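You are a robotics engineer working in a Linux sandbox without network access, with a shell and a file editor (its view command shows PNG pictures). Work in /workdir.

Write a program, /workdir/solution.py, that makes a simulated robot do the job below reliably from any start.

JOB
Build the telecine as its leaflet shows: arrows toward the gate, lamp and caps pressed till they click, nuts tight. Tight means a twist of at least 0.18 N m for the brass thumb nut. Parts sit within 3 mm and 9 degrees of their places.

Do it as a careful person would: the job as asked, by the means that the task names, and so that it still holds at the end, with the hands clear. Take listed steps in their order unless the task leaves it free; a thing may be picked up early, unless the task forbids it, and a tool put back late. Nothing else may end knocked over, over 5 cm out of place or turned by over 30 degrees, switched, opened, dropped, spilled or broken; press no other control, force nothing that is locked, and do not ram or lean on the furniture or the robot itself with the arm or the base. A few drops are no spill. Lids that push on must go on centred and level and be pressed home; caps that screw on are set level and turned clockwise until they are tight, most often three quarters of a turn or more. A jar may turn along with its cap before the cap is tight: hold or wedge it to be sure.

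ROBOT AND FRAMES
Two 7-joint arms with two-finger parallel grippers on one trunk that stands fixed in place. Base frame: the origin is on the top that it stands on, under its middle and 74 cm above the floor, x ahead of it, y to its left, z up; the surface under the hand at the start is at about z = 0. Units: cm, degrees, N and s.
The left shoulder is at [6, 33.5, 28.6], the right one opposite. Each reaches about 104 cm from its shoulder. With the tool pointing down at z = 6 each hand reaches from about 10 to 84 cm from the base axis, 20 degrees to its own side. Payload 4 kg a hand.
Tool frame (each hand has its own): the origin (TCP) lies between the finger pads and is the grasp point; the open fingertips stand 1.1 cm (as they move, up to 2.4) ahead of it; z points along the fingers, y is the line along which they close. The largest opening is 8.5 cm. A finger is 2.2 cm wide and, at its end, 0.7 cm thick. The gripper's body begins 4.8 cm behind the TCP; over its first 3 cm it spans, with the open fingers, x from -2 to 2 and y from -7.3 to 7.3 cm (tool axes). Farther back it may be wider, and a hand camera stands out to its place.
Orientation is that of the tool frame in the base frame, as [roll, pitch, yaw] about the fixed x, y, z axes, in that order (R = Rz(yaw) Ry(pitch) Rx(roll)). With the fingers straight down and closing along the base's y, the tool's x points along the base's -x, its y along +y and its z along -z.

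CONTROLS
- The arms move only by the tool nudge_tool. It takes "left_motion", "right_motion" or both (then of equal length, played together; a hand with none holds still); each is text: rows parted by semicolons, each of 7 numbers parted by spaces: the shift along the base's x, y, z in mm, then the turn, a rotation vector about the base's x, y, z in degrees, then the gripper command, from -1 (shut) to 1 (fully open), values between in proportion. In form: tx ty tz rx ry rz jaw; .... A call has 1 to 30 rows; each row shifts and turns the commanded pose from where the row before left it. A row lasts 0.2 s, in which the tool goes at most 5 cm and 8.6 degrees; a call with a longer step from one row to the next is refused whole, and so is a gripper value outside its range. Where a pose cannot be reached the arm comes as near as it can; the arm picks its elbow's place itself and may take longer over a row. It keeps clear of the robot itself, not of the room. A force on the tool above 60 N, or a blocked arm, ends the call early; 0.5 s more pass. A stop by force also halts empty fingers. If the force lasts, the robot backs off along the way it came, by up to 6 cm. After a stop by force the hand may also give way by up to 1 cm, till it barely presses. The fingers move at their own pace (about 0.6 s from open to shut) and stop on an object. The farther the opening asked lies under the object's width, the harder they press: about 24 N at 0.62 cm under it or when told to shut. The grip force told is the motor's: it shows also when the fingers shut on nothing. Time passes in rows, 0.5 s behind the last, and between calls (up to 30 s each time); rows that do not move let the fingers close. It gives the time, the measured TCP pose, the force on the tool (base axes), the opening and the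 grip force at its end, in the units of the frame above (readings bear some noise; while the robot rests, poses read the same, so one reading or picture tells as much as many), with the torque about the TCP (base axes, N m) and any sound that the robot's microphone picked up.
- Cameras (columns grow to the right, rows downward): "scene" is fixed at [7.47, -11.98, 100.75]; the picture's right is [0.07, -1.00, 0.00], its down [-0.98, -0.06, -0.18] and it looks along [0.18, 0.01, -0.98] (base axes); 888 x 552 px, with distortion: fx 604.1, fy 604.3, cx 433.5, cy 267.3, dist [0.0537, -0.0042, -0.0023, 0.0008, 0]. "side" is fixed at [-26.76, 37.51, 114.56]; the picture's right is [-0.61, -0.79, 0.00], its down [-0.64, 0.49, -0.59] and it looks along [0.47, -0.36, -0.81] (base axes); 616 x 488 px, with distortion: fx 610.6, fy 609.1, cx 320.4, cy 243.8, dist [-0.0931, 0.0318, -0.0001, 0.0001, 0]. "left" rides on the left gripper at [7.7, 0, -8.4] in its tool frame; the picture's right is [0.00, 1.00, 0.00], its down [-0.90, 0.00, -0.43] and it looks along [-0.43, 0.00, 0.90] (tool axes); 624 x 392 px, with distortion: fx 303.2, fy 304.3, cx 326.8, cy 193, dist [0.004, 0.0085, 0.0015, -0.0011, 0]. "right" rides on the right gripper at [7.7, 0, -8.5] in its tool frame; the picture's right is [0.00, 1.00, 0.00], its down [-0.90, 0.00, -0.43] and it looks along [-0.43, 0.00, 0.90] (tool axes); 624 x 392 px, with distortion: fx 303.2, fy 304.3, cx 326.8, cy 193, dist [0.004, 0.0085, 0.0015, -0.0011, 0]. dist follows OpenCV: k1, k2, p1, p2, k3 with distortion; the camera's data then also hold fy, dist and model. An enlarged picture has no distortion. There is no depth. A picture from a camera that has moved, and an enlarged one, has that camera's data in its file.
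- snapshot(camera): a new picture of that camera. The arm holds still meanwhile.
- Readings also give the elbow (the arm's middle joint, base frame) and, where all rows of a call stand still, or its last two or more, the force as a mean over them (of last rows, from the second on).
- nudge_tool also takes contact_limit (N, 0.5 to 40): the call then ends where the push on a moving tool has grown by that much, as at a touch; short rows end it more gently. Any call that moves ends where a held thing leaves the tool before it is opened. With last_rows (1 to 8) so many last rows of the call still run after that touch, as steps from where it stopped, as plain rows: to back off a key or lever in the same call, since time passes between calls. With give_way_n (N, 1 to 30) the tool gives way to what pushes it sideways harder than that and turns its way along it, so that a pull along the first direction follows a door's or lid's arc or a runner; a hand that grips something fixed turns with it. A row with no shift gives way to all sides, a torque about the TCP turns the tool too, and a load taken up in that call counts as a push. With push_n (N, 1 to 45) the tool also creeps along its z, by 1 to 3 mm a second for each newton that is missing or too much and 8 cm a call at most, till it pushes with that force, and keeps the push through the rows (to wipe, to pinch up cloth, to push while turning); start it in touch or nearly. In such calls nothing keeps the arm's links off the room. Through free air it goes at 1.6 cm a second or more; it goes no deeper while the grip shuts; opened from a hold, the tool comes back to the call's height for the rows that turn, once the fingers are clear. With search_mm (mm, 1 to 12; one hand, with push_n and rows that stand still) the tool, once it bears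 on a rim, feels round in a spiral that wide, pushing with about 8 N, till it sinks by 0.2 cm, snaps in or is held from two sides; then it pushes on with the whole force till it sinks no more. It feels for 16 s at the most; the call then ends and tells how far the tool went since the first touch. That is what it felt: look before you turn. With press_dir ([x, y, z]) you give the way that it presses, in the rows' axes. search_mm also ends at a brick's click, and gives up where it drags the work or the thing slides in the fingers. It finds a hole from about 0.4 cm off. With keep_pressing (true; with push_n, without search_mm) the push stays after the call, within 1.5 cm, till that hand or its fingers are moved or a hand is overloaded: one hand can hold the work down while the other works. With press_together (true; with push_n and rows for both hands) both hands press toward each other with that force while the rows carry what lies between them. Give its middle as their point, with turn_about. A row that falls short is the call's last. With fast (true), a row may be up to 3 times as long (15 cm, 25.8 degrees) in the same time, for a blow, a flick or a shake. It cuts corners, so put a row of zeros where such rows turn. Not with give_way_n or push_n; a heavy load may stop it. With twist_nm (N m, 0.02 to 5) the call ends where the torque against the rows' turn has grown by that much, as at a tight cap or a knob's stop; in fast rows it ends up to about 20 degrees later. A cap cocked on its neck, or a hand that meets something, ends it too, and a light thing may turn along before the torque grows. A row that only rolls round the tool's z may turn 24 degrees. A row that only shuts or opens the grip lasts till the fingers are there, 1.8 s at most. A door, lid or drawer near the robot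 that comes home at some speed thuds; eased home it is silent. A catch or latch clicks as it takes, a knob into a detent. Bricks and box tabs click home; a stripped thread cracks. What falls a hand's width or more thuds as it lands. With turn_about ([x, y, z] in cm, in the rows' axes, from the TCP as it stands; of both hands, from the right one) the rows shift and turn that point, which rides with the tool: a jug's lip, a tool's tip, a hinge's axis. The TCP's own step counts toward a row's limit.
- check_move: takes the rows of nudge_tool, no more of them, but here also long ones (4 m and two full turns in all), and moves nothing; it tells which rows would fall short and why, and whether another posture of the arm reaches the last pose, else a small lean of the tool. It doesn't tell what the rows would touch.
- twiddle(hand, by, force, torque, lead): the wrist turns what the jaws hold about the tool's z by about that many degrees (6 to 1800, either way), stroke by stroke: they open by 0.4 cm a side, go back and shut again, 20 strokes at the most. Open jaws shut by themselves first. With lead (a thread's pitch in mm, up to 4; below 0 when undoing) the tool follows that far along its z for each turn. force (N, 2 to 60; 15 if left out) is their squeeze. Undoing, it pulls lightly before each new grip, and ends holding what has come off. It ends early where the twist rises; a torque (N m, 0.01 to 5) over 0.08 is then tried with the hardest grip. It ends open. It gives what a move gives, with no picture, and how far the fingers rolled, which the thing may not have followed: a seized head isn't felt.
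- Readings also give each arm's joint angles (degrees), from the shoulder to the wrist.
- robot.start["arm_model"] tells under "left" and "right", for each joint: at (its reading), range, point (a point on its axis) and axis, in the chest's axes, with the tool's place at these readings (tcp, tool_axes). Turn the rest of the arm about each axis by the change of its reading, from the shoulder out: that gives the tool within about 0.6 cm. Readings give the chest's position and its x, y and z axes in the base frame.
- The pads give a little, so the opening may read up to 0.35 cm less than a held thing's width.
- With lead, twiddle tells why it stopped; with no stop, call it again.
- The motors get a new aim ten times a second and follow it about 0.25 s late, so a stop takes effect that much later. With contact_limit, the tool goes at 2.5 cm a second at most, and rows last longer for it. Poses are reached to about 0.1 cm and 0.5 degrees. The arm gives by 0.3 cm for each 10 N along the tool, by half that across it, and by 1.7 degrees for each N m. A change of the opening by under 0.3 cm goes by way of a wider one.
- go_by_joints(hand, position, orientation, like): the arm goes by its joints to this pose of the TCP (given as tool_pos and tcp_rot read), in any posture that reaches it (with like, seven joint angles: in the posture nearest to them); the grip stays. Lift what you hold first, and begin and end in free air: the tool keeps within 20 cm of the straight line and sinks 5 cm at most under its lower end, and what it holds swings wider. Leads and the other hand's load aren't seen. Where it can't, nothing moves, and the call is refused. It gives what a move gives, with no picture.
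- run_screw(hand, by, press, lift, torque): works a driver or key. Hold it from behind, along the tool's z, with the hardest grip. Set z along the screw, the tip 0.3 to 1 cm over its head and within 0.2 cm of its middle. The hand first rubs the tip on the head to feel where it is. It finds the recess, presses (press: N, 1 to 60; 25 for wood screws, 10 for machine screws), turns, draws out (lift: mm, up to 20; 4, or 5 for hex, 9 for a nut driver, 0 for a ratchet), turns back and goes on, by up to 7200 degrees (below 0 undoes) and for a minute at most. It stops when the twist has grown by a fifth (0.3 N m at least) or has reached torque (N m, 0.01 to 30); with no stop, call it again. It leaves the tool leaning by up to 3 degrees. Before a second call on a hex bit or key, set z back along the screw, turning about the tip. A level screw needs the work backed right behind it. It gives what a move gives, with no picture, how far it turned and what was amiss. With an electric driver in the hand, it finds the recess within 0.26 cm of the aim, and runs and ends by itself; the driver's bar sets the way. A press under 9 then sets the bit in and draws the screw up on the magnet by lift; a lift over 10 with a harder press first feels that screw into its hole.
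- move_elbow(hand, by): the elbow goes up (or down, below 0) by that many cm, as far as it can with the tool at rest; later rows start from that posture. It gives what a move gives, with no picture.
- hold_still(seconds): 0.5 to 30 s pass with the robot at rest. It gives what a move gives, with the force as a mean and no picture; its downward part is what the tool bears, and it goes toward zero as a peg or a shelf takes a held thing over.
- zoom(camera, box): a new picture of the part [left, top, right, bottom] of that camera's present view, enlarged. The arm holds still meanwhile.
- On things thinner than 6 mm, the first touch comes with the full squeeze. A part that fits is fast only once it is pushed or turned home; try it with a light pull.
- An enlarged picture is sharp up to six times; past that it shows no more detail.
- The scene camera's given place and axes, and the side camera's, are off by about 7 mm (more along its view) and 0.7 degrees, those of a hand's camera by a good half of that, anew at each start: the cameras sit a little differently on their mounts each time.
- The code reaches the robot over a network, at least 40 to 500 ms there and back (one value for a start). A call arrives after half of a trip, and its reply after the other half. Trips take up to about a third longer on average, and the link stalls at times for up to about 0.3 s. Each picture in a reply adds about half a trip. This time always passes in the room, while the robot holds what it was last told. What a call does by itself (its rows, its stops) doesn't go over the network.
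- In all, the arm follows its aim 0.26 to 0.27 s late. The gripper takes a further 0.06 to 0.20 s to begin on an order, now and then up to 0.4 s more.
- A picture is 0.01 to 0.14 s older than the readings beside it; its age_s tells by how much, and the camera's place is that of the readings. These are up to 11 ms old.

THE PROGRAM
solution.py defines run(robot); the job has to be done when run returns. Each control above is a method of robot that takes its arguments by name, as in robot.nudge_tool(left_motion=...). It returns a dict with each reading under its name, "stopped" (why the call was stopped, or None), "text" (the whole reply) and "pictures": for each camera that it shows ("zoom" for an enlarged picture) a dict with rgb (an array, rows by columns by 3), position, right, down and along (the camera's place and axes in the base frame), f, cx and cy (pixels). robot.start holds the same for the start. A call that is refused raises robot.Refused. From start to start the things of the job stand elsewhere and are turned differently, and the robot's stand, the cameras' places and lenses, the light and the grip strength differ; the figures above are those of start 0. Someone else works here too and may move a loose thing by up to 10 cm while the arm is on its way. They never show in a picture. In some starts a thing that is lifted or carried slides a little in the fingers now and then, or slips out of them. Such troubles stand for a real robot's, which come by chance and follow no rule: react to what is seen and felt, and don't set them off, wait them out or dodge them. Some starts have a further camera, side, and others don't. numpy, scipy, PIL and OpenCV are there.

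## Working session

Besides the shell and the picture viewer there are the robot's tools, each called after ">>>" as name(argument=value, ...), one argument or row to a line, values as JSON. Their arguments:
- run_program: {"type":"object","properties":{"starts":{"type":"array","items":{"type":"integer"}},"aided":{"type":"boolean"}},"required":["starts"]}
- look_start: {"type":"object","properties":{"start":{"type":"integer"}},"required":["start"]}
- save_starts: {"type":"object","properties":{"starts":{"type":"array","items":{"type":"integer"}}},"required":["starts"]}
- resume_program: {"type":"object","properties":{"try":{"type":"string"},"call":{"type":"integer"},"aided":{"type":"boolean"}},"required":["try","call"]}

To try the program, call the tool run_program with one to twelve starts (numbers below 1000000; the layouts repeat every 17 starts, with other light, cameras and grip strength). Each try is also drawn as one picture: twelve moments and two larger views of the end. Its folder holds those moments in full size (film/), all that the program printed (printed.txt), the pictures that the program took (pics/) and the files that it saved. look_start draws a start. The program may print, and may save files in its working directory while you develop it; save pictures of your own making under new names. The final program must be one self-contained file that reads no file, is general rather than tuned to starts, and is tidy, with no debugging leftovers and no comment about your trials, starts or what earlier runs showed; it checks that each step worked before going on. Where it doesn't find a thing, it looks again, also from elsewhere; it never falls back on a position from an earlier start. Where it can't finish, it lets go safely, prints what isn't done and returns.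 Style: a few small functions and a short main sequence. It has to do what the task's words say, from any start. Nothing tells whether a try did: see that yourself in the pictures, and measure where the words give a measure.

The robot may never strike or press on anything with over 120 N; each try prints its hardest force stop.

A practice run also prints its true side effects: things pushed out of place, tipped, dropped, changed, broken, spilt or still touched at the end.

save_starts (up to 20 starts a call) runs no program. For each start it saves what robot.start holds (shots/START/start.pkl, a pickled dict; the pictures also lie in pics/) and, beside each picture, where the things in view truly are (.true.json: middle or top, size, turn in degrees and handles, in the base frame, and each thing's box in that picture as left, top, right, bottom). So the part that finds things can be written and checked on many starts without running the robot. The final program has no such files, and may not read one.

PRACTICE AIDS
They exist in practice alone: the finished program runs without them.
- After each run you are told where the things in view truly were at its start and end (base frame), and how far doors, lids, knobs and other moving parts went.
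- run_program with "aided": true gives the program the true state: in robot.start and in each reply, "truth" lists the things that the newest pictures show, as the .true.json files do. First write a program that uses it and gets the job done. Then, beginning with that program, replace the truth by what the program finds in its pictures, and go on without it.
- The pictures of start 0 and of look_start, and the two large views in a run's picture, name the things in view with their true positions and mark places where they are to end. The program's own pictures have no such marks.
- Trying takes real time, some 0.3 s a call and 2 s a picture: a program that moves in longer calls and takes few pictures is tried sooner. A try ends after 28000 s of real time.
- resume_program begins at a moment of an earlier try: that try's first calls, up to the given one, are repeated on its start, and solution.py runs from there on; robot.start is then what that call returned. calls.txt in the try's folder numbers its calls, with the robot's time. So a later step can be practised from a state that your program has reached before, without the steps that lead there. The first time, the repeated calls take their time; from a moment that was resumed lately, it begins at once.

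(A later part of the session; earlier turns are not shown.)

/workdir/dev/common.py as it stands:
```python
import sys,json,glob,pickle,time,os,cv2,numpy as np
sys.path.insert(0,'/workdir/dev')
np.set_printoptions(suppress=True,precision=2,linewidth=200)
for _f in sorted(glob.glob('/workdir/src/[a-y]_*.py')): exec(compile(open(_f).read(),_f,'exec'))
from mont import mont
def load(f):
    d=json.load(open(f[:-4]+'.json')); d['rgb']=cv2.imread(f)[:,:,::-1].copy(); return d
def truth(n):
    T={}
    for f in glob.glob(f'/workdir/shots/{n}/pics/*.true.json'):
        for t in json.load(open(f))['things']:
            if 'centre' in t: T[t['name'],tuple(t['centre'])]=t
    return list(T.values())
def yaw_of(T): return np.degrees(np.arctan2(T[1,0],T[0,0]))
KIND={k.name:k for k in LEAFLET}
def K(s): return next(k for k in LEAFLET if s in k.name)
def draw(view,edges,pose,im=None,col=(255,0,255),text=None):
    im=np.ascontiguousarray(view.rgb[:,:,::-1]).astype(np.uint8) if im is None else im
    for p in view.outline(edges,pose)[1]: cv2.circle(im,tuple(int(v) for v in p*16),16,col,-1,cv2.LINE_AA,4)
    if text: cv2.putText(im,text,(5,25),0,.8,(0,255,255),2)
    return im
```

```bash
cd /workdir && cat src/d_hand.py src/z_debug.py dev/x_inject.py dev/lg.sh dev/ed.py
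```

```text
# ---------------------------------------------------------------- the robot

UPPER_ARM, FOREARM, WRIST = 42.08, 31.43, 30.95
JOINT_LIMITS = np.array([170, 120, 170, 143.5, 170, 112, 168])
TRUNK = np.r_[np.linspace((-0.5, 0, 10, 2.5), (-16, 0, 70, 2.5), 16), [(0, 0, 2, 6.3), (-13, 0, 80, 13)],
              [(x, y, 9.5, 1.8) for x in range(-8, 7, 2) for y in (-1.5, 1.5)]]     # as balls: x, y, z, radius


def tool(yaw, tilt=0):
    """Fingers down with the camera toward yaw, then tilted so that the camera comes over them."""
    return turn(Z, yaw) @ turn(X, 180) @ turn(Y, tilt)


def fingertip(opening):
    """How far the fingertips stand ahead of the TCP."""
    return np.sqrt(5.7 ** 2 - (opening / 2 - 0.6) ** 2) - 3.3


@cache
def gripper(opening):
    """Balls (x, y, z and radius in the tool frame) that fill the hand."""
    half, tip = opening / 2, fingertip(opening)
    side = [(x * (1.1 - r), half + r, tip - back, r) for x in (-1, 0, 1)
            for back, r in ((0.38, 0.38), (1.1, 0.42), (2, 0.6), (3, 0.68))]
    side += [(0, half + 1.55, tip - 4.7, 1.5), (0, half / 2 + 3.1, -4.6, 1.8), (0, 4.5, -7, 2), (0, 1.5, -7, 2.3),
             (5, 2.5, -16, 2.8)]
    middle = [(7.8, 0, -10, 2.1), (5, 0, -11.5, 1.6), (0, 0, -11.5, 4), *((0, 0, -z, 4.8) for z in (17, 22, 27))]
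    return np.r_[side, np.multiply(side, (1, -1, 1, 1)), middle]


def apart(balls, others):
    """How far each ball is from the others."""
    return (cdist(balls[:, :3], others[:, :3]) - others[:, 3]).min(1) - balls[:, 3]


class Camera:
    """A camera with the correction of its given pose."""

    def __init__(self, robot, name):
        self.robot, self.name, self.fix, self.calibrated = robot, name, np.eye(4), False

    def snapshot(self):
        return View(self.robot.snapshot(camera=self.name)['pictures'][self.name], self.fix)

    def zoom(self, whole, point, radius):
        """An enlarged picture of a place that the snapshot shows."""
        half = np.minimum(whole.scale(point) * radius * whole.size / whole.size[1], whole.size / 2)
        middle = np.clip(whole.pixels(point), half, whole.size - half)
        box = [round(value) for value in (*middle - half, *middle + half)]
        return View(self.robot.zoom(camera=self.name, box=box)['pictures']['zoom'], self.fix, whole.gain)


class Hand(Camera):
    """One arm with its gripper and camera."""

    def __init__(self, robot, name):
        super().__init__(robot, name)
        self.side = 1 if name == 'left' else -1
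        self.shoulder = np.add(robot.start['chest position'], [*robot.start['arm_model'][name]['point'][0][:2], 0])
        self.column = np.r_[[(*self.shoulder[:2], z, 4.8) for z in range(0, 24, 2)], [(*self.shoulder, 7)]]
        self.read(robot.start)
        self.aim = self.pose        # the pose last commanded
        self.opening = 8.5          # the opening last commanded
        self.part = None            # the thing in the fingers
        self.grip = None            # the tool's pose in the frame of that thing
        self.lost = None            # the kind of a part that has slipped out and is still to be looked for
        self.clicked = False
        self.usable = True
        self.refused = []           # poses above the work that turned out to be out of reach

    def read(self, reply):
        rotation = Rotation.from_euler('xyz', reply[self.name + '_tcp_rot'], degrees=True)
        self.pose = placed(reply[self.name + '_tool_pos'], rotation.as_matrix())
        self.joints = np.array(reply[self.name + '_joint angles'])
        self.width = reply[self.name + '_grip_width']
        for sound in re.findall('snap|click|pop', str(reply.get('heard'))):
            self.clicked = sound != 'pop'
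        return reply

    def posture(self, pose):
        """The joint angles that give the pose with the elbow up, or None."""
        wrist = moved(pose, (0, 0, -WRIST)) - self.shoulder
        if not 24 < norm(wrist) < 72:
            return None
        elbow = np.arccos((wrist @ wrist - UPPER_ARM ** 2 - FOREARM ** 2) / (2 * UPPER_ARM * FOREARM))
        lean = np.arccos(wrist[Z] / norm(wrist)) - np.arcsin(FOREARM * np.sin(elbow) / norm(wrist))
        swing, lean, elbow = np.degrees([np.arctan2(wrist[Y], wrist[X]), lean, elbow])
        rest = turn(Y, -lean - elbow) @ turn(Z, -swing) @ pose
        sign = 1 if rest[X, Z] > -0.5 * abs(rest[Y, Z]) else -1
        roll, spin = np.degrees(np.arctan2(*sign * np.array([(rest[Y, Z], -rest[Z, Y]), (rest[X, Z], rest[Z, X])])))
        bend = sign * np.degrees(np.arccos(min(rest[Z, Z], 1)))
        joints = np.array([-self.side * swing, lean, 0, elbow, self.side * roll, bend, self.side * spin])
        return joints if np.all(abs(joints) < JOINT_LIMITS) else None

    def frames(self, joints):
        """The poses of the elbow and of the tool at these joint angles."""
        q = joints * [-self.side, 1, self.side, 1, self.side, 1, self.side]
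        elbow = shift(*self.shoulder) @ turn(Z, q[0]) @ turn(Y, q[1]) @ shift(z=UPPER_ARM)
        wrist = elbow @ turn(Z, q[2]) @ turn(Y, q[3]) @ shift(z=FOREARM)
        return elbow, wrist @ turn(Z, q[4]) @ turn(Y, q[5]) @ turn(Z, q[6] + 180) @ shift(z=WRIST)

    def body(self, joints, opening):
        """Balls that fill the hand and the arm at these joint angles."""
        elbow, pose = self.frames(joints)
        hand = gripper(round(opening, 1))
        arm = np.r_[np.linspace(moved(pose, (0, 0, -WRIST)), elbow[:3, 3], 6), np.linspace(elbow[:3, 3], self.shoulder, 8)[1:5]]
        return np.r_[np.c_[moved(pose, hand[:, :3]), hand[:, 3]], np.c_[arm, np.full(len(arm), 5.5)]]

    def motion(self, changes):
        jaw = min(self.opening / 4.25 - 1, 1)
        rows = (' '.join(f'{value:.4f}' for value in (*10 * row[:3], *row[3:], jaw)) for row in changes)
        return {self.name + '_motion': '; '.join(rows)}

    def can_reach(self, pose):
        reply = self.robot.check_move(**self.motion([change_between(self.aim, pose) / 6] * 6))
        return 'fall short' not in reply['text']

    def rows(self, changes, **options):
        reply = self.read(self.robot.nudge_tool(**self.motion(changes), **options))
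        if reply['stopped'] or 'push_n' in options:
            self.aim = self.pose
        self.check_hold()
        return reply['stopped']

    def move(self, pose, step=2.5, **options):
        """Goes straight to the pose; tells why it was stopped on the way, if it was."""
        change, self.aim = change_between(self.aim, pose), pose
        count = min(30, int(max(norm(change[:3]) / step, norm(change[3:]) / 8)) + 1)
        return self.rows([change / count] * count, **options)

    def settle(self, pose):
        """Comes down on a pose again and again till it is met closely."""
        for _ in range(6):
            self.move(pose)
            if norm(self.pose[:2, 3] - pose[:2, 3]) < 0.05:
                return
            self.move(shift(z=0.15) @ pose)

    def swing(self, pose):
        """Goes to the pose by the joints."""
        joints = self.posture(pose)
        angles = Rotation.from_matrix(pose[:3, :3]).as_euler('xyz', degrees=True)
        reply = self.read(self.robot.go_by_joints(hand=self.name, position=pose[:3, 3].tolist(),
                                                  orientation=angles.tolist(), like=joints.tolist()))
        self.aim = self.pose if reply['stopped'] else pose
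        self.check_hold()
        if not near(self.pose, pose, 1, 3):
            raise Setback(f'the {self.name} arm did not arrive')

    def open(self, opening):
        self.opening = opening
        self.rows([np.zeros(6)])

    def push(self, newtons, cm, **options):
        """Creeps down with that force for as long as that distance takes."""
        self.rows([np.zeros(6)] * min(30, 4 + int(6 * cm)), push_n=newtons, press_dir=[0, 0, -1], **options)

    def wiggle(self, newtons):
        """Turns the held part to and fro about its axis while pushing it down."""
        self.rows([np.eye(6)[5] * step for step in [1.5] * 7 + [-1.5] * 14 + [1.5] * 7], push_n=newtons,
                  press_dir=[0, 0, -1], turn_about=(self.held_pose() - self.pose)[:3, 3].tolist())

    def twiddle(self, degrees, torque):
        """Screws down what is between the fingers; tells whether the twist has reached that torque."""
        reply = self.read(self.robot.twiddle(hand=self.name, by=degrees, lead=1, torque=torque))
        self.aim, self.opening = self.pose, self.width
        return 'torque asked' in reply['text']

    def check_hold(self):
        if self.part and self.width < 0.8:
            self.part, self.lost = None, self.part.kind
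            raise Setback(f'the {self.lost.name} has slipped out')

    def held_pose(self):
        return self.pose @ inv(self.grip)




# ======== development tail
import time as _time, pickle as _pickle, os as _os, traceback as _tb, sys as _sys
np.set_printoptions(suppress=True, precision=2, linewidth=200)
_S = dict(t=0, n=0, k=0)
def _yaw(T): return round(float(np.degrees(np.arctan2(T[1, 0], T[0, 0]))), 1)
def _p(T): return None if T is None else f'{T[:3, 3]} y{_yaw(T)} t{np.degrees(np.arcsin(np.clip(T[2, 0], -1, 1))):.1f}'
_print = print
def _log(*a):
    with open('log.txt', 'a') as f: _print(f"[{_S['n']} {_S['t']:.0f}]", *a, file=f)
def print(*a): _print(f"[{_S['n']}]", *a); _log('PRINT', *a)
class _Robot:
    def __init__(s, r): s.r = r; s.start = r.start; s.Refused = r.Refused
    def __getattr__(s, name):
        def call(**k):
            _S['n'] += 1
            try: r = getattr(s.r, name)(**k)
            except s.Refused as e:
                _log('  REFUSED', name, {a: np.round(b, 1) if isinstance(b, list) else b for a, b in k.items()}, e); raise
            _S['t'] = r.get('t') or _S['t']
            if name in ('snapshot', 'zoom'): _S['truth'] = r.get('truth')
            h = k.get('hand') or next((x for x in ('left', 'right') if x + '_motion' in k), None)
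            if name == 'check_move':
                if 'every row' not in r['text']: _log('  CHECK', r['text'])
            elif h:
                extra = [l for l in r['text'].split('\n') if not l.startswith(('left_', 'right_', 'chest', 't:', 'left joints', 'right joints'))]
                fr = [f.name for f in _tb.extract_stack()[:-1] if f.name not in ('rows', 'w', 'call')][-2:]
                _log('   .', h[0], '/'.join(fr), r[h + '_tool_pos'], r[h + '_tcp_rot'], 'F', r[h + '_ft_force'], 'w', r[h + '_grip_width'], r[h + '_grasp_force'],
                     'q' + str(np.round(r[h + '_joint angles'])) if name == 'go_by_joints' or r['stopped'] else '', *extra)
            return r
        return call
def _wrap(name, show, owner=None):
    f = getattr(owner, name) if owner else globals()[name]
    def w(*a, **k):
        r = f(*a, **k); show(r, *a, **k); return r
    setattr(owner, name, w) if owner else globals().__setitem__(name, w)
def _fit(r, view, kind, poses, reach, freedom=None):
    who = [f.name for f in _tb.extract_stack() if f.name not in ('w', '_fit', 'measure', '<genexpr>', '<listcomp>')][-1]
    with open('fits.pkl', 'ab') as f: _pickle.dump(dict(n=_S['n'], who=who, kind=kind.name, poses=np.array(poses), reach=reach, freedom=freedom, merit=r.merit, share=r.share, pose=r.pose, cam=view.pose, truth=_S.get('truth')), f)
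    _log('  fit', who, kind.name, f'{r.merit:.1f} {r.share:.2f}', _p(r.pose), 'up', r.pose[2, :3].round(1), *(['d', change_between(poses[0], r.pose)] if who != 'identify' else []))
_wrap('fit_part', _fit)
def _true(kind, place):
    T = [t for t in _S.get('truth') or [] if t['name'] == kind.name and 'centre' in t]
    return min(((t['centre'], t.get('yaw'), t['tilt']) for t in T), key=lambda t: norm(t[0] - place), default='')
_wrap('recognise', lambda r, v, kind, place, d: _log(' SEEN', kind.name, place, '->', *([_p(r.pose), r.pose[2, :3].round(1), '%.1f %.2f' % r[:2]] if r else [None]), 'TRUE', _true(kind, place)))
_wrap('fit_deck', lambda r, v, *a, **k: _log('  deck', len(v), _p(r[0]), f'{r[2]:.2f}', change_between(np.eye(4), r[1]) if 'camera_freedom' in k else ''))
_wrap('plan', lambda r, c, part, seat: _log(' PLAN', part.kind.name, r[0].name, _p(part.pose @ r[1]), '->', _p(r[2])), Cell)
_wrap('install', lambda r, c, kind, seat: _log('DONE', kind.name, seat))
_wrap('take_in', lambda r, t, v: _log('    things', *[f"{x.colour[:3]}{'!' if x.kind else ''}({x.at[0]:.0f},{x.at[1]:.0f},{x.width:.1f})" for x in t.things]), Table)
_run = run
def run(robot):
    t0 = _time.time()
    try: _run(_Robot(robot))
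    except Exception: print('CRASH', _tb.format_exc())
    print('END t', _S['t'], 'wall', round(_time.time() - t0), 'cpu', round(_time.process_time()))

_pick = pick_up
def pick_up(cell, hand, part, grip):
    rng = _S.setdefault('rng', np.random.default_rng(int(abs(cell.robot.start['left_tool_pos'][0]) * 1000)))
    _pick(cell, hand, part, grip)
    if rng.random() < .2 and _S['k'] < 4:
        _S['k'] += 1
        seat = next(s for s in part.kind.seats if (part.kind, s) not in cell.table.seated)
        f = max(0, rng.uniform(-.4, 1)); at = hand.pose[:3, 3] * (1 - f) + f * np.r_[cell.table.seat_pose(seat)[:2, 3], 15]
        pose = placed(at, hand.pose)
        if cell.planner(hand).cost(pose, 5) < np.inf: cell.travel(hand, pose)
        d = np.r_[rng.normal(0, .5, 2), 0, rng.normal(0, 2, 3)].clip(-4, 4)
        hand.part = None; hand.opening = hand.width + 1.5; hand.rows([d] * 2); hand.aim = hand.pose
        print('INJECT', part.kind.name, hand.pose[:3, 3].round())
        hand.open(0); hand.part = part; hand.check_hold()
#!/bin/sh
# lg.sh run from to
awk -v a=$2 -v b=$3 '{n=substr($1,2)+0; if(n>=a&&n<=b)print}' /workdir/runs/$1/log.txt | grep -v "${4:-things\|settle}" | sed 's/  */ /g; s/\[-\?1[78][0-9]\.[0-9], /[/' | cut -c1-${5:-230}
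def sub(f,a,b,n=1):
    f='/workdir/src/'+next(x for x in __import__('os').listdir('/workdir/src') if x.startswith(f)); s=open(f).read(); assert s.count(a)==n,(f,a,s.count(a)); open(f,'w').write(s.replace(a,b))
def cut(f,a,b,new):
    f='/workdir/src/'+next(x for x in __import__('os').listdir('/workdir/src') if x.startswith(f)); s=open(f).read(); i=s.index(a); j=s.index(b,i+1) if b else len(s); open(f,'w').write(s[:i]+new+s[j:])
```

```bash
cd /workdir && cat src/b_vision.py; cat dev/t_plan.py dev/t_why.py
```

```text
# ---------------------------------------------------------------- pictures

TABLE_COLOUR = np.float32([125, 152, 138])
HUES = {'red': (-20, 13), 'orange': (15, 36), 'brass': (36, 70), 'green': (105, 165), 'blue': (190, 250)}
STANDING = (1, 1, 0, 0, 0, 10)      # how freely a fit may shift and turn a thing that rests on something level
LEANING = (1, 1, 0.3, 10, 10, 10)
SLIDING = (0.003, 0.003, 0.5, 0, 0, 0)
FIXED = (0, 0, 0, 0, 0, 0)
CLEAR, FAIR, FAINT = 0.8, 0.55, 0.3     # shares of a part's outline that a picture shows


class View:
    """A picture with its camera; fix corrects the camera's given pose, and gain its colours."""

    def __init__(self, picture, fix, gain=None):
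        axes = Rotation.from_matrix(np.transpose([picture[key] for key in ('right', 'down', 'along')]))
        self.pose = placed(picture['position'], axes.as_matrix()) @ fix
        self.rgb = cv2.GaussianBlur(np.float32(picture['rgb']), (0, 0), 0.7)
        self.gain = colour_gain(self.rgb) if gain is None else gain
        self.focal = np.array([picture['f'], picture.get('fy', picture['f'])])
        self.middle = np.array([picture['cx'], picture['cy']]) - 0.5
        self.dist = np.array(picture.get('dist', [0] * 5), float)
        self.size = np.array(self.rgb.shape[1::-1])
        self.rough_scale = self.focal[0] / self.pose[Z, 3]

    def pixels(self, points, fix=np.eye(4)):
        x, y, z = moved(inv(self.pose @ fix), points).T
        x, y = np.clip([x, y] / np.maximum(z, 0.1), -1.5, 1.5)
        (k1, k2, p1, p2, _), r = self.dist, x * x + y * y
        gain = 1 + k1 * r + k2 * r * r + 2 * (p1 * y + p2 * x)
        return np.stack([x * gain + p2 * r, y * gain + p1 * r], -1) * self.focal + self.middle

    def point(self, pixel, height):
        """The point at that height which the pixel shows."""
        flat = cv2.undistortPoints(np.reshape((pixel - self.middle) / self.focal, (1, 1, 2)), np.eye(3), self.dist)
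        ray = self.pose[:3, :3] @ np.r_[flat.ravel(), 1]
        return self.pose[:3, 3] + ray * (height - self.pose[Z, 3]) / min(ray[Z], -0.01)

    def scale(self, points):
        """Pixels per cm at the points."""
        return self.focal[0] / np.maximum(moved(inv(self.pose), points)[..., Z], 1)

    def shows(self, pixels):
        return np.all((pixels >= 0) & (pixels <= self.size - 1), -1)

    def outline(self, edges, pose, fix=np.eye(4)):
        """The edge samples that face the camera: their points, and their pixels, normals and weights in the picture."""
        sight = unit(moved(inv(pose), self.pose[:3, 3]) - edges[:, :3])
        one, other = (np.sum(sight * edges[:, i:i + 3], 1) for i in (6, 9))
        facing = np.where(edges[:, 12], np.maximum(one, other) / 0.35, one * other < 0).clip(0, 1)
        pixels = self.pixels(moved(pose, edges[:, :3]), fix)
        shown = (facing > 0.2) & self.shows(pixels)
        edges, pixels = edges[shown], pixels[shown]
        along = self.pixels(moved(pose, edges[:, :3] + 0.2 * edges[:, 3:6]), fix) - pixels
        return edges[:, :3], pixels, unit(along)[:, ::-1] * [1, -1], norm(along, axis=1) * facing[shown]

    @cached_property
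    def colours(self):
        return colour_masks(self)

    @cached_property
    def field(self):
        return edge_field(self.rgb)


def sampled(image, pixels):
    return ndimage.map_coordinates(image, [pixels[..., 1], pixels[..., 0]], order=int(image.dtype != bool))


def edge_field(rgb):
    """Squared colour gradients as complex numbers, whose angle is twice that of the edge's normal."""
    shades = np.log(cv2.GaussianBlur(rgb, (0, 0), 0.9) + 25)
    return np.sum((np.gradient(shades, axis=1) + 1j * np.gradient(shades, axis=0)) ** 2, -1)


def edge_response(view, strips, normals):
    """How strongly the colour changes along each strip, and not beside it; an edge gives more than one."""
    field = sampled(view.field, strips) * (normals @ [1, -1j])[:, None] ** 2
    return np.sqrt((field.real - 0.6 * abs(field)).clip(0)) / 0.02


def line_response(view, strips, _):
    shades = ndimage.gaussian_filter1d(np.log(sampled(view.rgb.mean(-1), strips) + 1), 3)
    before, after = np.roll(shades, 22, 1), np.roll(shades, -22, 1)
    return ((before + after) / 2 - shades) * (np.minimum(before, after) - shades > abs(before - after)) / 0.07


def traced(view, edges, pose, fix, reach, response):
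    """Looks across each edge sample for its mark in the picture; gives points, found pixels and normals per cm."""
    points, pixels, normals, _ = view.outline(edges, pose, fix)
    scale = view.scale(moved(pose, points))[:, None]
    steps = np.arange(-reach - 0.25, reach + 0.25, 0.01)
    strips = pixels[:, None] + (normals * scale)[:, None] * steps[:, None]
    strength = response(view, strips, normals)
    peaks = (strength > 1) & (strength == ndimage.maximum_filter1d(strength, 5)) & (abs(steps) <= reach)
    merit = peaks * strength.clip(0) ** 0.25 * (1 - 0.5 * abs(steps) / reach)
    rows = np.flatnonzero(merit.any(1))
    best = merit[rows].argmax(1)
    a, b, c = (strength[rows, best + i] for i in (-1, 0, 1))
    offsets = steps[best] + 0.005 * (c - a) / (2 * b - a - c + 1e-9)
    return points[rows], pixels[rows] + (normals * scale)[rows] * offsets[:, None], (normals / scale)[rows]


def fitted(views, edges, pose, reaches, response, freedom=STANDING, camera_freedom=FIXED):
    """Fits an outline to pictures of one camera; gives its pose, the camera's fix and the samples that agree."""
    spread = np.r_[freedom, camera_freedom]
    basis = np.diag(spread)[:, spread > 0]

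    def state(values):
        change = basis @ values
        return nudged(pose, change[:6]), nudged(np.eye(4), change[6:])

    def misses(values):
        thing, fix = state(values)
        return np.concatenate([np.sum((view.pixels(moved(thing, points), fix) - pixels) * normals, 1)
                               for view, (points, pixels, normals) in zip(views, marks)])

    def residuals(values):
        miss = misses(values)
        return np.r_[miss / np.hypot(1, 3 * miss / reach) / 0.04, values]

    values = np.zeros(basis.shape[1])
    for reach in reaches:
        marks = [traced(view, edges, *state(values), reach, response) for view in views]
        values = least_squares(residuals, values, method='lm', ftol=1e-4).x
    return *state(values), np.sum(abs(misses(values)) < 0.05)


def fit_deck(views, deck, reach=1.0, **freedoms):
    """Fits the film path printed on the deck; gives the deck's pose, the camera's fix and the share of it found."""
    deck, fix, count = fitted(views, FILM_PATH, deck, np.geomspace(reach, 0.12, 6), line_response, **freedoms)
    return deck, fix, count / len(FILM_PATH) / len(views)


def matches(view, kind, poses, reach):
    """Slides each pose level by up to reach to where its outline suits the picture; gives the best ones first."""
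    shrink = 14 / view.scale(poses[0][:3, 3])
    field = edge_field(cv2.resize(view.rgb, None, fx=shrink, fy=shrink, interpolation=cv2.INTER_AREA))
    half = int(14 * reach)
    field = np.pad(field / (abs(field) + 0.05 ** 2), (half, half + 1)).astype(np.complex64)
    windows = np.lib.stride_tricks.sliding_window_view(field, (2 * half + 1,) * 2)
    beyond, found = norm(np.indices(windows.shape[2:]) - half, axis=0) > half, []
    for pose in poses:
        _, pixels, normals, weights = view.outline(kind.edges, pose)
        columns, rows = ((pixels + 0.5) * shrink).astype(int).T
        scores = np.tensordot(np.complex64(weights * (normals @ [1, -1j]) ** 2), windows[rows, columns], 1).real
        scores[beyond] = -np.inf
        offset = np.subtract(np.unravel_index(scores.argmax(), scores.shape)[::-1], half) / shrink
        middle = view.point(view.pixels(pose[:3, 3]) + offset, pose[Z, 3])
        found.append((scores.max() - 0.3 * weights.sum(), placed(middle, pose)))
    return [pose for _, pose in sorted(found, key=lambda match: -match[0])]


class Fit(NamedTuple):
    merit: float    # the length of outline that the picture shows, less the length that it lacks
    share: float    # the share of the outline that it shows
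    pose: np.ndarray
    kind: Kind


def judged(view, kind, pose):
    """How well the outline and the colour of a part at that pose suit the picture."""
    _, pixels, normals, weights = view.outline(kind.edges, pose)
    scale, inside = view.scale(pose[:3, 3]), view.pixels(moved(pose, 0.8 * kind.edges[:, :3]))
    _, masks, value = view.colours
    if np.mean(sampled(masks[kind.colour], inside) & (sampled(value, inside) < 2.2 * kind.shade)) < 0.4:
        return Fit(-np.inf, 0, pose, kind)
    strips = pixels[:, None] + normals[:, None] * scale * np.linspace(-0.05, 0.05, 5)[:, None]
    strength = edge_response(view, strips, normals).max(1)
    return Fit(weights @ np.log(strength.clip(0.4, 3) / 1.3) / scale,
               weights @ (strength > 1) / (weights.sum() + 0.5 * scale), pose, kind)


def best_of(options):
    return max(options, key=itemgetter(0))


def fit_part(view, kind, poses, reach, freedom=STANDING):
    """The best fit of a part near those poses."""
    return best_of(judged(view, kind, fitted([view], kind.edges, guess, (0.2, 0.12, 0.08), edge_response, freedom)[0])
                   for guess in matches(view, kind, poses, reach)[:6])


def fit_leaning(view, kind, place, floor, reach):
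    """The best fit of a part that may lean any way, narrowed down from rotations all round."""
    turns = Rotation.random(1500, np.random.default_rng(0)).as_rotvec(degrees=True)
    poses = [kind.resting(place, nudged(TOP, np.r_[0, 0, 0, by]), floor + 0.2, [0])[0] for by in turns]
    for part in (0.13, 0.05):
        poses = [nudged(pose, np.r_[0, 0, 0, part * by]) for pose in matches(view, kind, poses, reach)[:12]
                 for by in turns[:25]]
    return fit_part(view, kind, poses, 1, LEANING)


def identify(view, kind, place, dropped):
    """The best fit of a part near that place; one that was never dropped stands upright unless it clearly doesn't."""
    floor, reach = DECK[Z] * (place[Z] > DECK[Z]), 2.4 if dropped else 1.8
    best = fit_part(view, kind, kind.guesses(place, TOP, floor), reach)
    if dropped or best.share < CLEAR:
        fallen = best_of(fit_part(view, kind, kind.guesses(place, rest, floor), reach) for rest in kind.fallen())
        best = fallen if fallen.merit > best.merit + (0.5 if dropped else 6) else best
    if dropped and (best.share < CLEAR or floor):
        leaning = fit_leaning(view, kind, place, floor, reach)
        best = leaning if leaning.merit > best.merit + 4 else best
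    return best


def recognise(view, kind, place, dropped):
    """The fit of a part of that kind near the place, or None where none fits or one of another kind fits better."""
    fit = identify(view, kind, place, kind in dropped)
    rivals = (identify(view, other, place, other in dropped) for other in LEAFLET
              if other.colour == kind.colour and other is not kind and fit.share < CLEAR)
    if fit.share < FAIR or any(rival.merit > fit.merit and near(rival.pose, fit.pose, 1.5) for rival in rivals):
        return None
    return fit


def difference(before, now, points):
    """How unlike each point looks in two pictures, where both show it."""
    shown = before.shows(before.pixels(points)) & now.shows(now.pixels(points))
    old, new = (np.log([sampled(channel, view.pixels(points)) + 40 for channel in cv2.split(view.rgb)]).T
                for view in (before, now))
    return np.ma.array(norm(new - old - np.median((new - old)[shown], 0), axis=1), mask=~shown)


def greenness(rgb):
    return cv2.GaussianBlur(np.log(rgb + 3) @ np.float32([-0.5, 1, -0.5]), (0, 0), 1)


def colour_gain(rgb):
    """The factors that give the table its usual colour."""
    green, warmth = greenness(rgb), np.log(rgb + 3) @ np.float32([1, 0, -1])
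    likely = (green < 0.25) & (abs(warmth) < 0.5) & (rgb[..., 1] > 60)
    likely &= green > max(0.04, np.percentile(green * likely, 80))
    return TABLE_COLOUR / np.median(rgb[likely], 0) if likely.mean() > 0.03 else 1


def colour_masks(view):
    """Which pixels show the bare table, which each colour of part, and how bright they are."""
    rgb = view.rgb * view.gain
    hue, saturation, value = cv2.split(cv2.cvtColor(rgb / 255, cv2.COLOR_RGB2HSV))
    bridge = cv2.getStructuringElement(cv2.MORPH_ELLIPSE, (int(1.3 * view.rough_scale) | 1,) * 2)
    masks = {colour: cv2.morphologyEx(np.uint8((saturation > 0.33) & ((hue - low) % 360 < high - low)),
                                      cv2.MORPH_CLOSE, bridge) > 0 for colour, (low, high) in HUES.items()}
    dull = ~np.any(list(masks.values()), 0)
    table = dull & (greenness(rgb) > 0.085) & (abs(hue - 145) < 45) & (value > 0.17)
    table &= value > 0.7 * ndimage.maximum_filter(value * table, 5)
    return table, dict(masks, plain=dull & ~table), value


@dataclass(eq=False)
class Thing:
    """Something that a picture shows; it has a kind once a close look has told what it is."""
    colour: str
    pose: np.ndarray
    width: float
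    length: float
    shade: float = 0.5
    bare: float = 1.0       # the share of bare table around it
    kind: Kind = None

    @property
    def at(self):
        return self.pose[:3, 3]


def patches(view, colour, mask, table, value, height):
    """The patches of a mask as things at that height."""
    labels, _ = ndimage.label(ndimage.binary_opening(mask, np.ones((3, 3))))
    for label, box in enumerate(ndimage.find_objects(labels), 1):
        pixels = np.argwhere(labels[box] == label)[:, ::-1] + (box[1].start, box[0].start)
        middle, sides, _ = cv2.minAreaRect(pixels)
        point = view.point(np.array(middle), height)
        scale = view.scale(point)
        width, length = (np.sort(sides) + 1) / scale
        if scale > 3 and width > 1 and length < 9 and view.shows(pixels - 1).all() and view.shows(pixels + 1).all():
            box = tuple(slice(max(0, part.start - int(scale) - 2), part.stop + int(scale) + 2) for part in box)
            gap = ndimage.distance_transform_edt(labels[box] != label) / scale
            yield Thing(colour, shift(*point), width, length, np.percentile(value[box][gap == 0], 70),
                        table[box][abs(gap - 0.8) < 0.25].mean())


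def spot_decks(view):
    """The likeliest poses of the deck that would explain a pair of orange discs."""
    table, _, value = view.colours
    warmth = cv2.GaussianBlur(np.log(view.rgb + 8) @ np.float32([1, 0, -1]), (0, 0), 0.25 * view.rough_scale)
    warm = ndimage.white_tophat(warmth, int(4.5 * view.rough_scale)) > 0.2
    discs = [disc.at[:2] for disc in patches(view, 'orange', warm, table, value, DECK[Z])
             if disc.bare < 0.4 and disc.length < 5.5]

    def bare(deck, grown):
        corners = rectangle(DECK[X] + grown, DECK[Y] + grown)
        rim = np.array(mark([corners], DECK[Z] / 2, TOP, spacing=1))[:, :3]
        return sampled(table, view.pixels(moved(deck, rim))).mean()

    decks = [shift(*(a + b) / 2) @ turn(Z, bearing_of(b - a)) @ shift(y=-ORANGE_DISC[Y])
             for a, b in product(discs, discs) if abs(norm(b - a) - 2 * ORANGE_DISC[X]) < 1.5]
    return sorted(decks, key=lambda deck: bare(deck, -4) - bare(deck, 5))[:3]


exec(open('/workdir/dev/common.py').read())
class R: pass
def setup(n):
    r=R(); r.start=pickle.load(open(f'shots/{n}/start.pkl','rb')); c=Cell(r); tb=c.table
    ns=[m for m in (n%17,n%17+17,n%17+34) if os.path.exists(f'shots/{m}')]
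    T=[]
    for t in sum((truth(m) for m in ns),[]):
        if not any(u['name']==t['name'] and norm(np.subtract(u['centre'],t['centre']))<1 for u in T): T.append(t)
    b=[t for t in T if t['name']=='telecine base'][-1]; tb.deck=shift(*b['centre'][:2])@turn(Z,b['yaw'])
    if n%17==10: T.append(dict(name='black roller cap',centre=[7.2,-43.8,.8],yaw=0))
    for m in ns:
        pic=load(f'shots/{m}/pics/000_scene.png'); v=View(pic,np.eye(4)); d=spot_decks(v)[0]
        tb.take_in(View(pic,inv(v.pose)@tb.deck@inv(d)@v.pose))
    for t in T:
        if t['name'] in KIND:
            k=KIND[t['name']]; tb.things=[x for x in tb.things if norm(x.at[:2]-t['centre'][:2])>2.5]
            tb.things.append(Thing(k.colour,shift(*t['centre'])@turn(Z,t.get('yaw',0)+{'red':90,'blue':180}.get(k.colour,0)),3,3,kind=k))
            tb.bare|=(norm(GRID[...,:2]-t['centre'][:2],axis=-1)<3.5)
    hull=np.zeros(tb.bare.shape,np.uint8); cv2.fillConvexPoly(hull,cv2.convexHull(np.argwhere(ndimage.binary_opening(tb.bare,iterations=3))[:,::-1].astype(np.int32)),1)
    D=cdist(GRID[...,:2].reshape(-1,2),[(6,33),(6,-33),(.5,0)]).reshape(*hull.shape,3)-[5,5,6.5]
    tb.bare|=(hull>0)&(D.min(-1)>0)&(GRID[...,0]<42)&(GRID[...,1]<15)
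    tb.take_in(View(dict(pic,rgb=pic['rgb']*0),np.eye(4)))
    for h in c.hands: h.joints=h.posture(parked(h)); h.pose=parked(h)
    return c
def tl(T): return round(np.degrees(np.arcsin(T[Z,X])))
if __name__=='__main__':
  for n in map(int,sys.argv[1:]):
    c=setup(n); tb=c.table; out=[]; t0=time.time()
    for k in LEAFLET:
        for seat in k.seats:
            ps=[x for x in tb.things if x.kind is k]
            if not ps: out.append('none'); continue
            p=ps[0]; o=k.name.split()[0][:4]+':'
            for it in range(3):
                try: h,g,goal=c.plan(p,seat)
                except Setback as e: o+='FAIL%s'%p.at[:2]; break
                cost=c.carry(p,lambda _:tb.seat_poses(k,seat),1)
                c.working=h; h.calibrated=True; o+='%s%s(%.0f)'%(h.name[0].upper(),tl(p.pose@g) or '',cost[0])
                for G in (p.pose@g,(cost[3] if goal is None else goal)@g):
                    rt=next(c.planner(h).routes(above(G)),None); o+='!' if rt is None else '+'*(len(rt)-1)
                    h.pose=above(G); h.joints=h.posture(h.pose)
                if goal is None: break
                o+='>%s'%goal[:2,3].round(); p.pose=goal
            tb.things.remove(p); tb.seated.append((k,seat)); out.append(o)
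    print(n,'%.0fs'%(time.time()-t0),*out,flush=True)
import sys
exec(open('/workdir/dev/t_plan.py').read().split("if __name__")[0])
c=setup(int(sys.argv[1])); k=K(sys.argv[2]); print(c.hands[1].shoulder)
for p in [x for x in c.table.things if x.kind is k]:
    R=[]
    for h in c.hands:
        pl=c.planner(h,p)
        for ti in TILTS:
            for g,r in grips(p,ti):
                Q=[h.posture(x) for x in np.linspace(p.pose@g,above(p.pose@g),4)]
                if Q[0] is not None:
                    G=np.min([[x.min() for x in pl.gaps(q,k.extent(g[:3,Y])+PLAY)] for q in Q if q is not None],0); R.append((np.minimum(G-(.1,3,-1),0).sum(),h.name[0],ti,round(yaw_of(p.pose@g)),G,pl.approach(p.pose@g,k.extent(g[:3,Y])),Q[0].round(),None if Q[-1] is None else Q[-1].round()))
    print(p.at)
    for r in sorted(R,key=lambda r:-r[0])[:12]: print(*r[1:])
```

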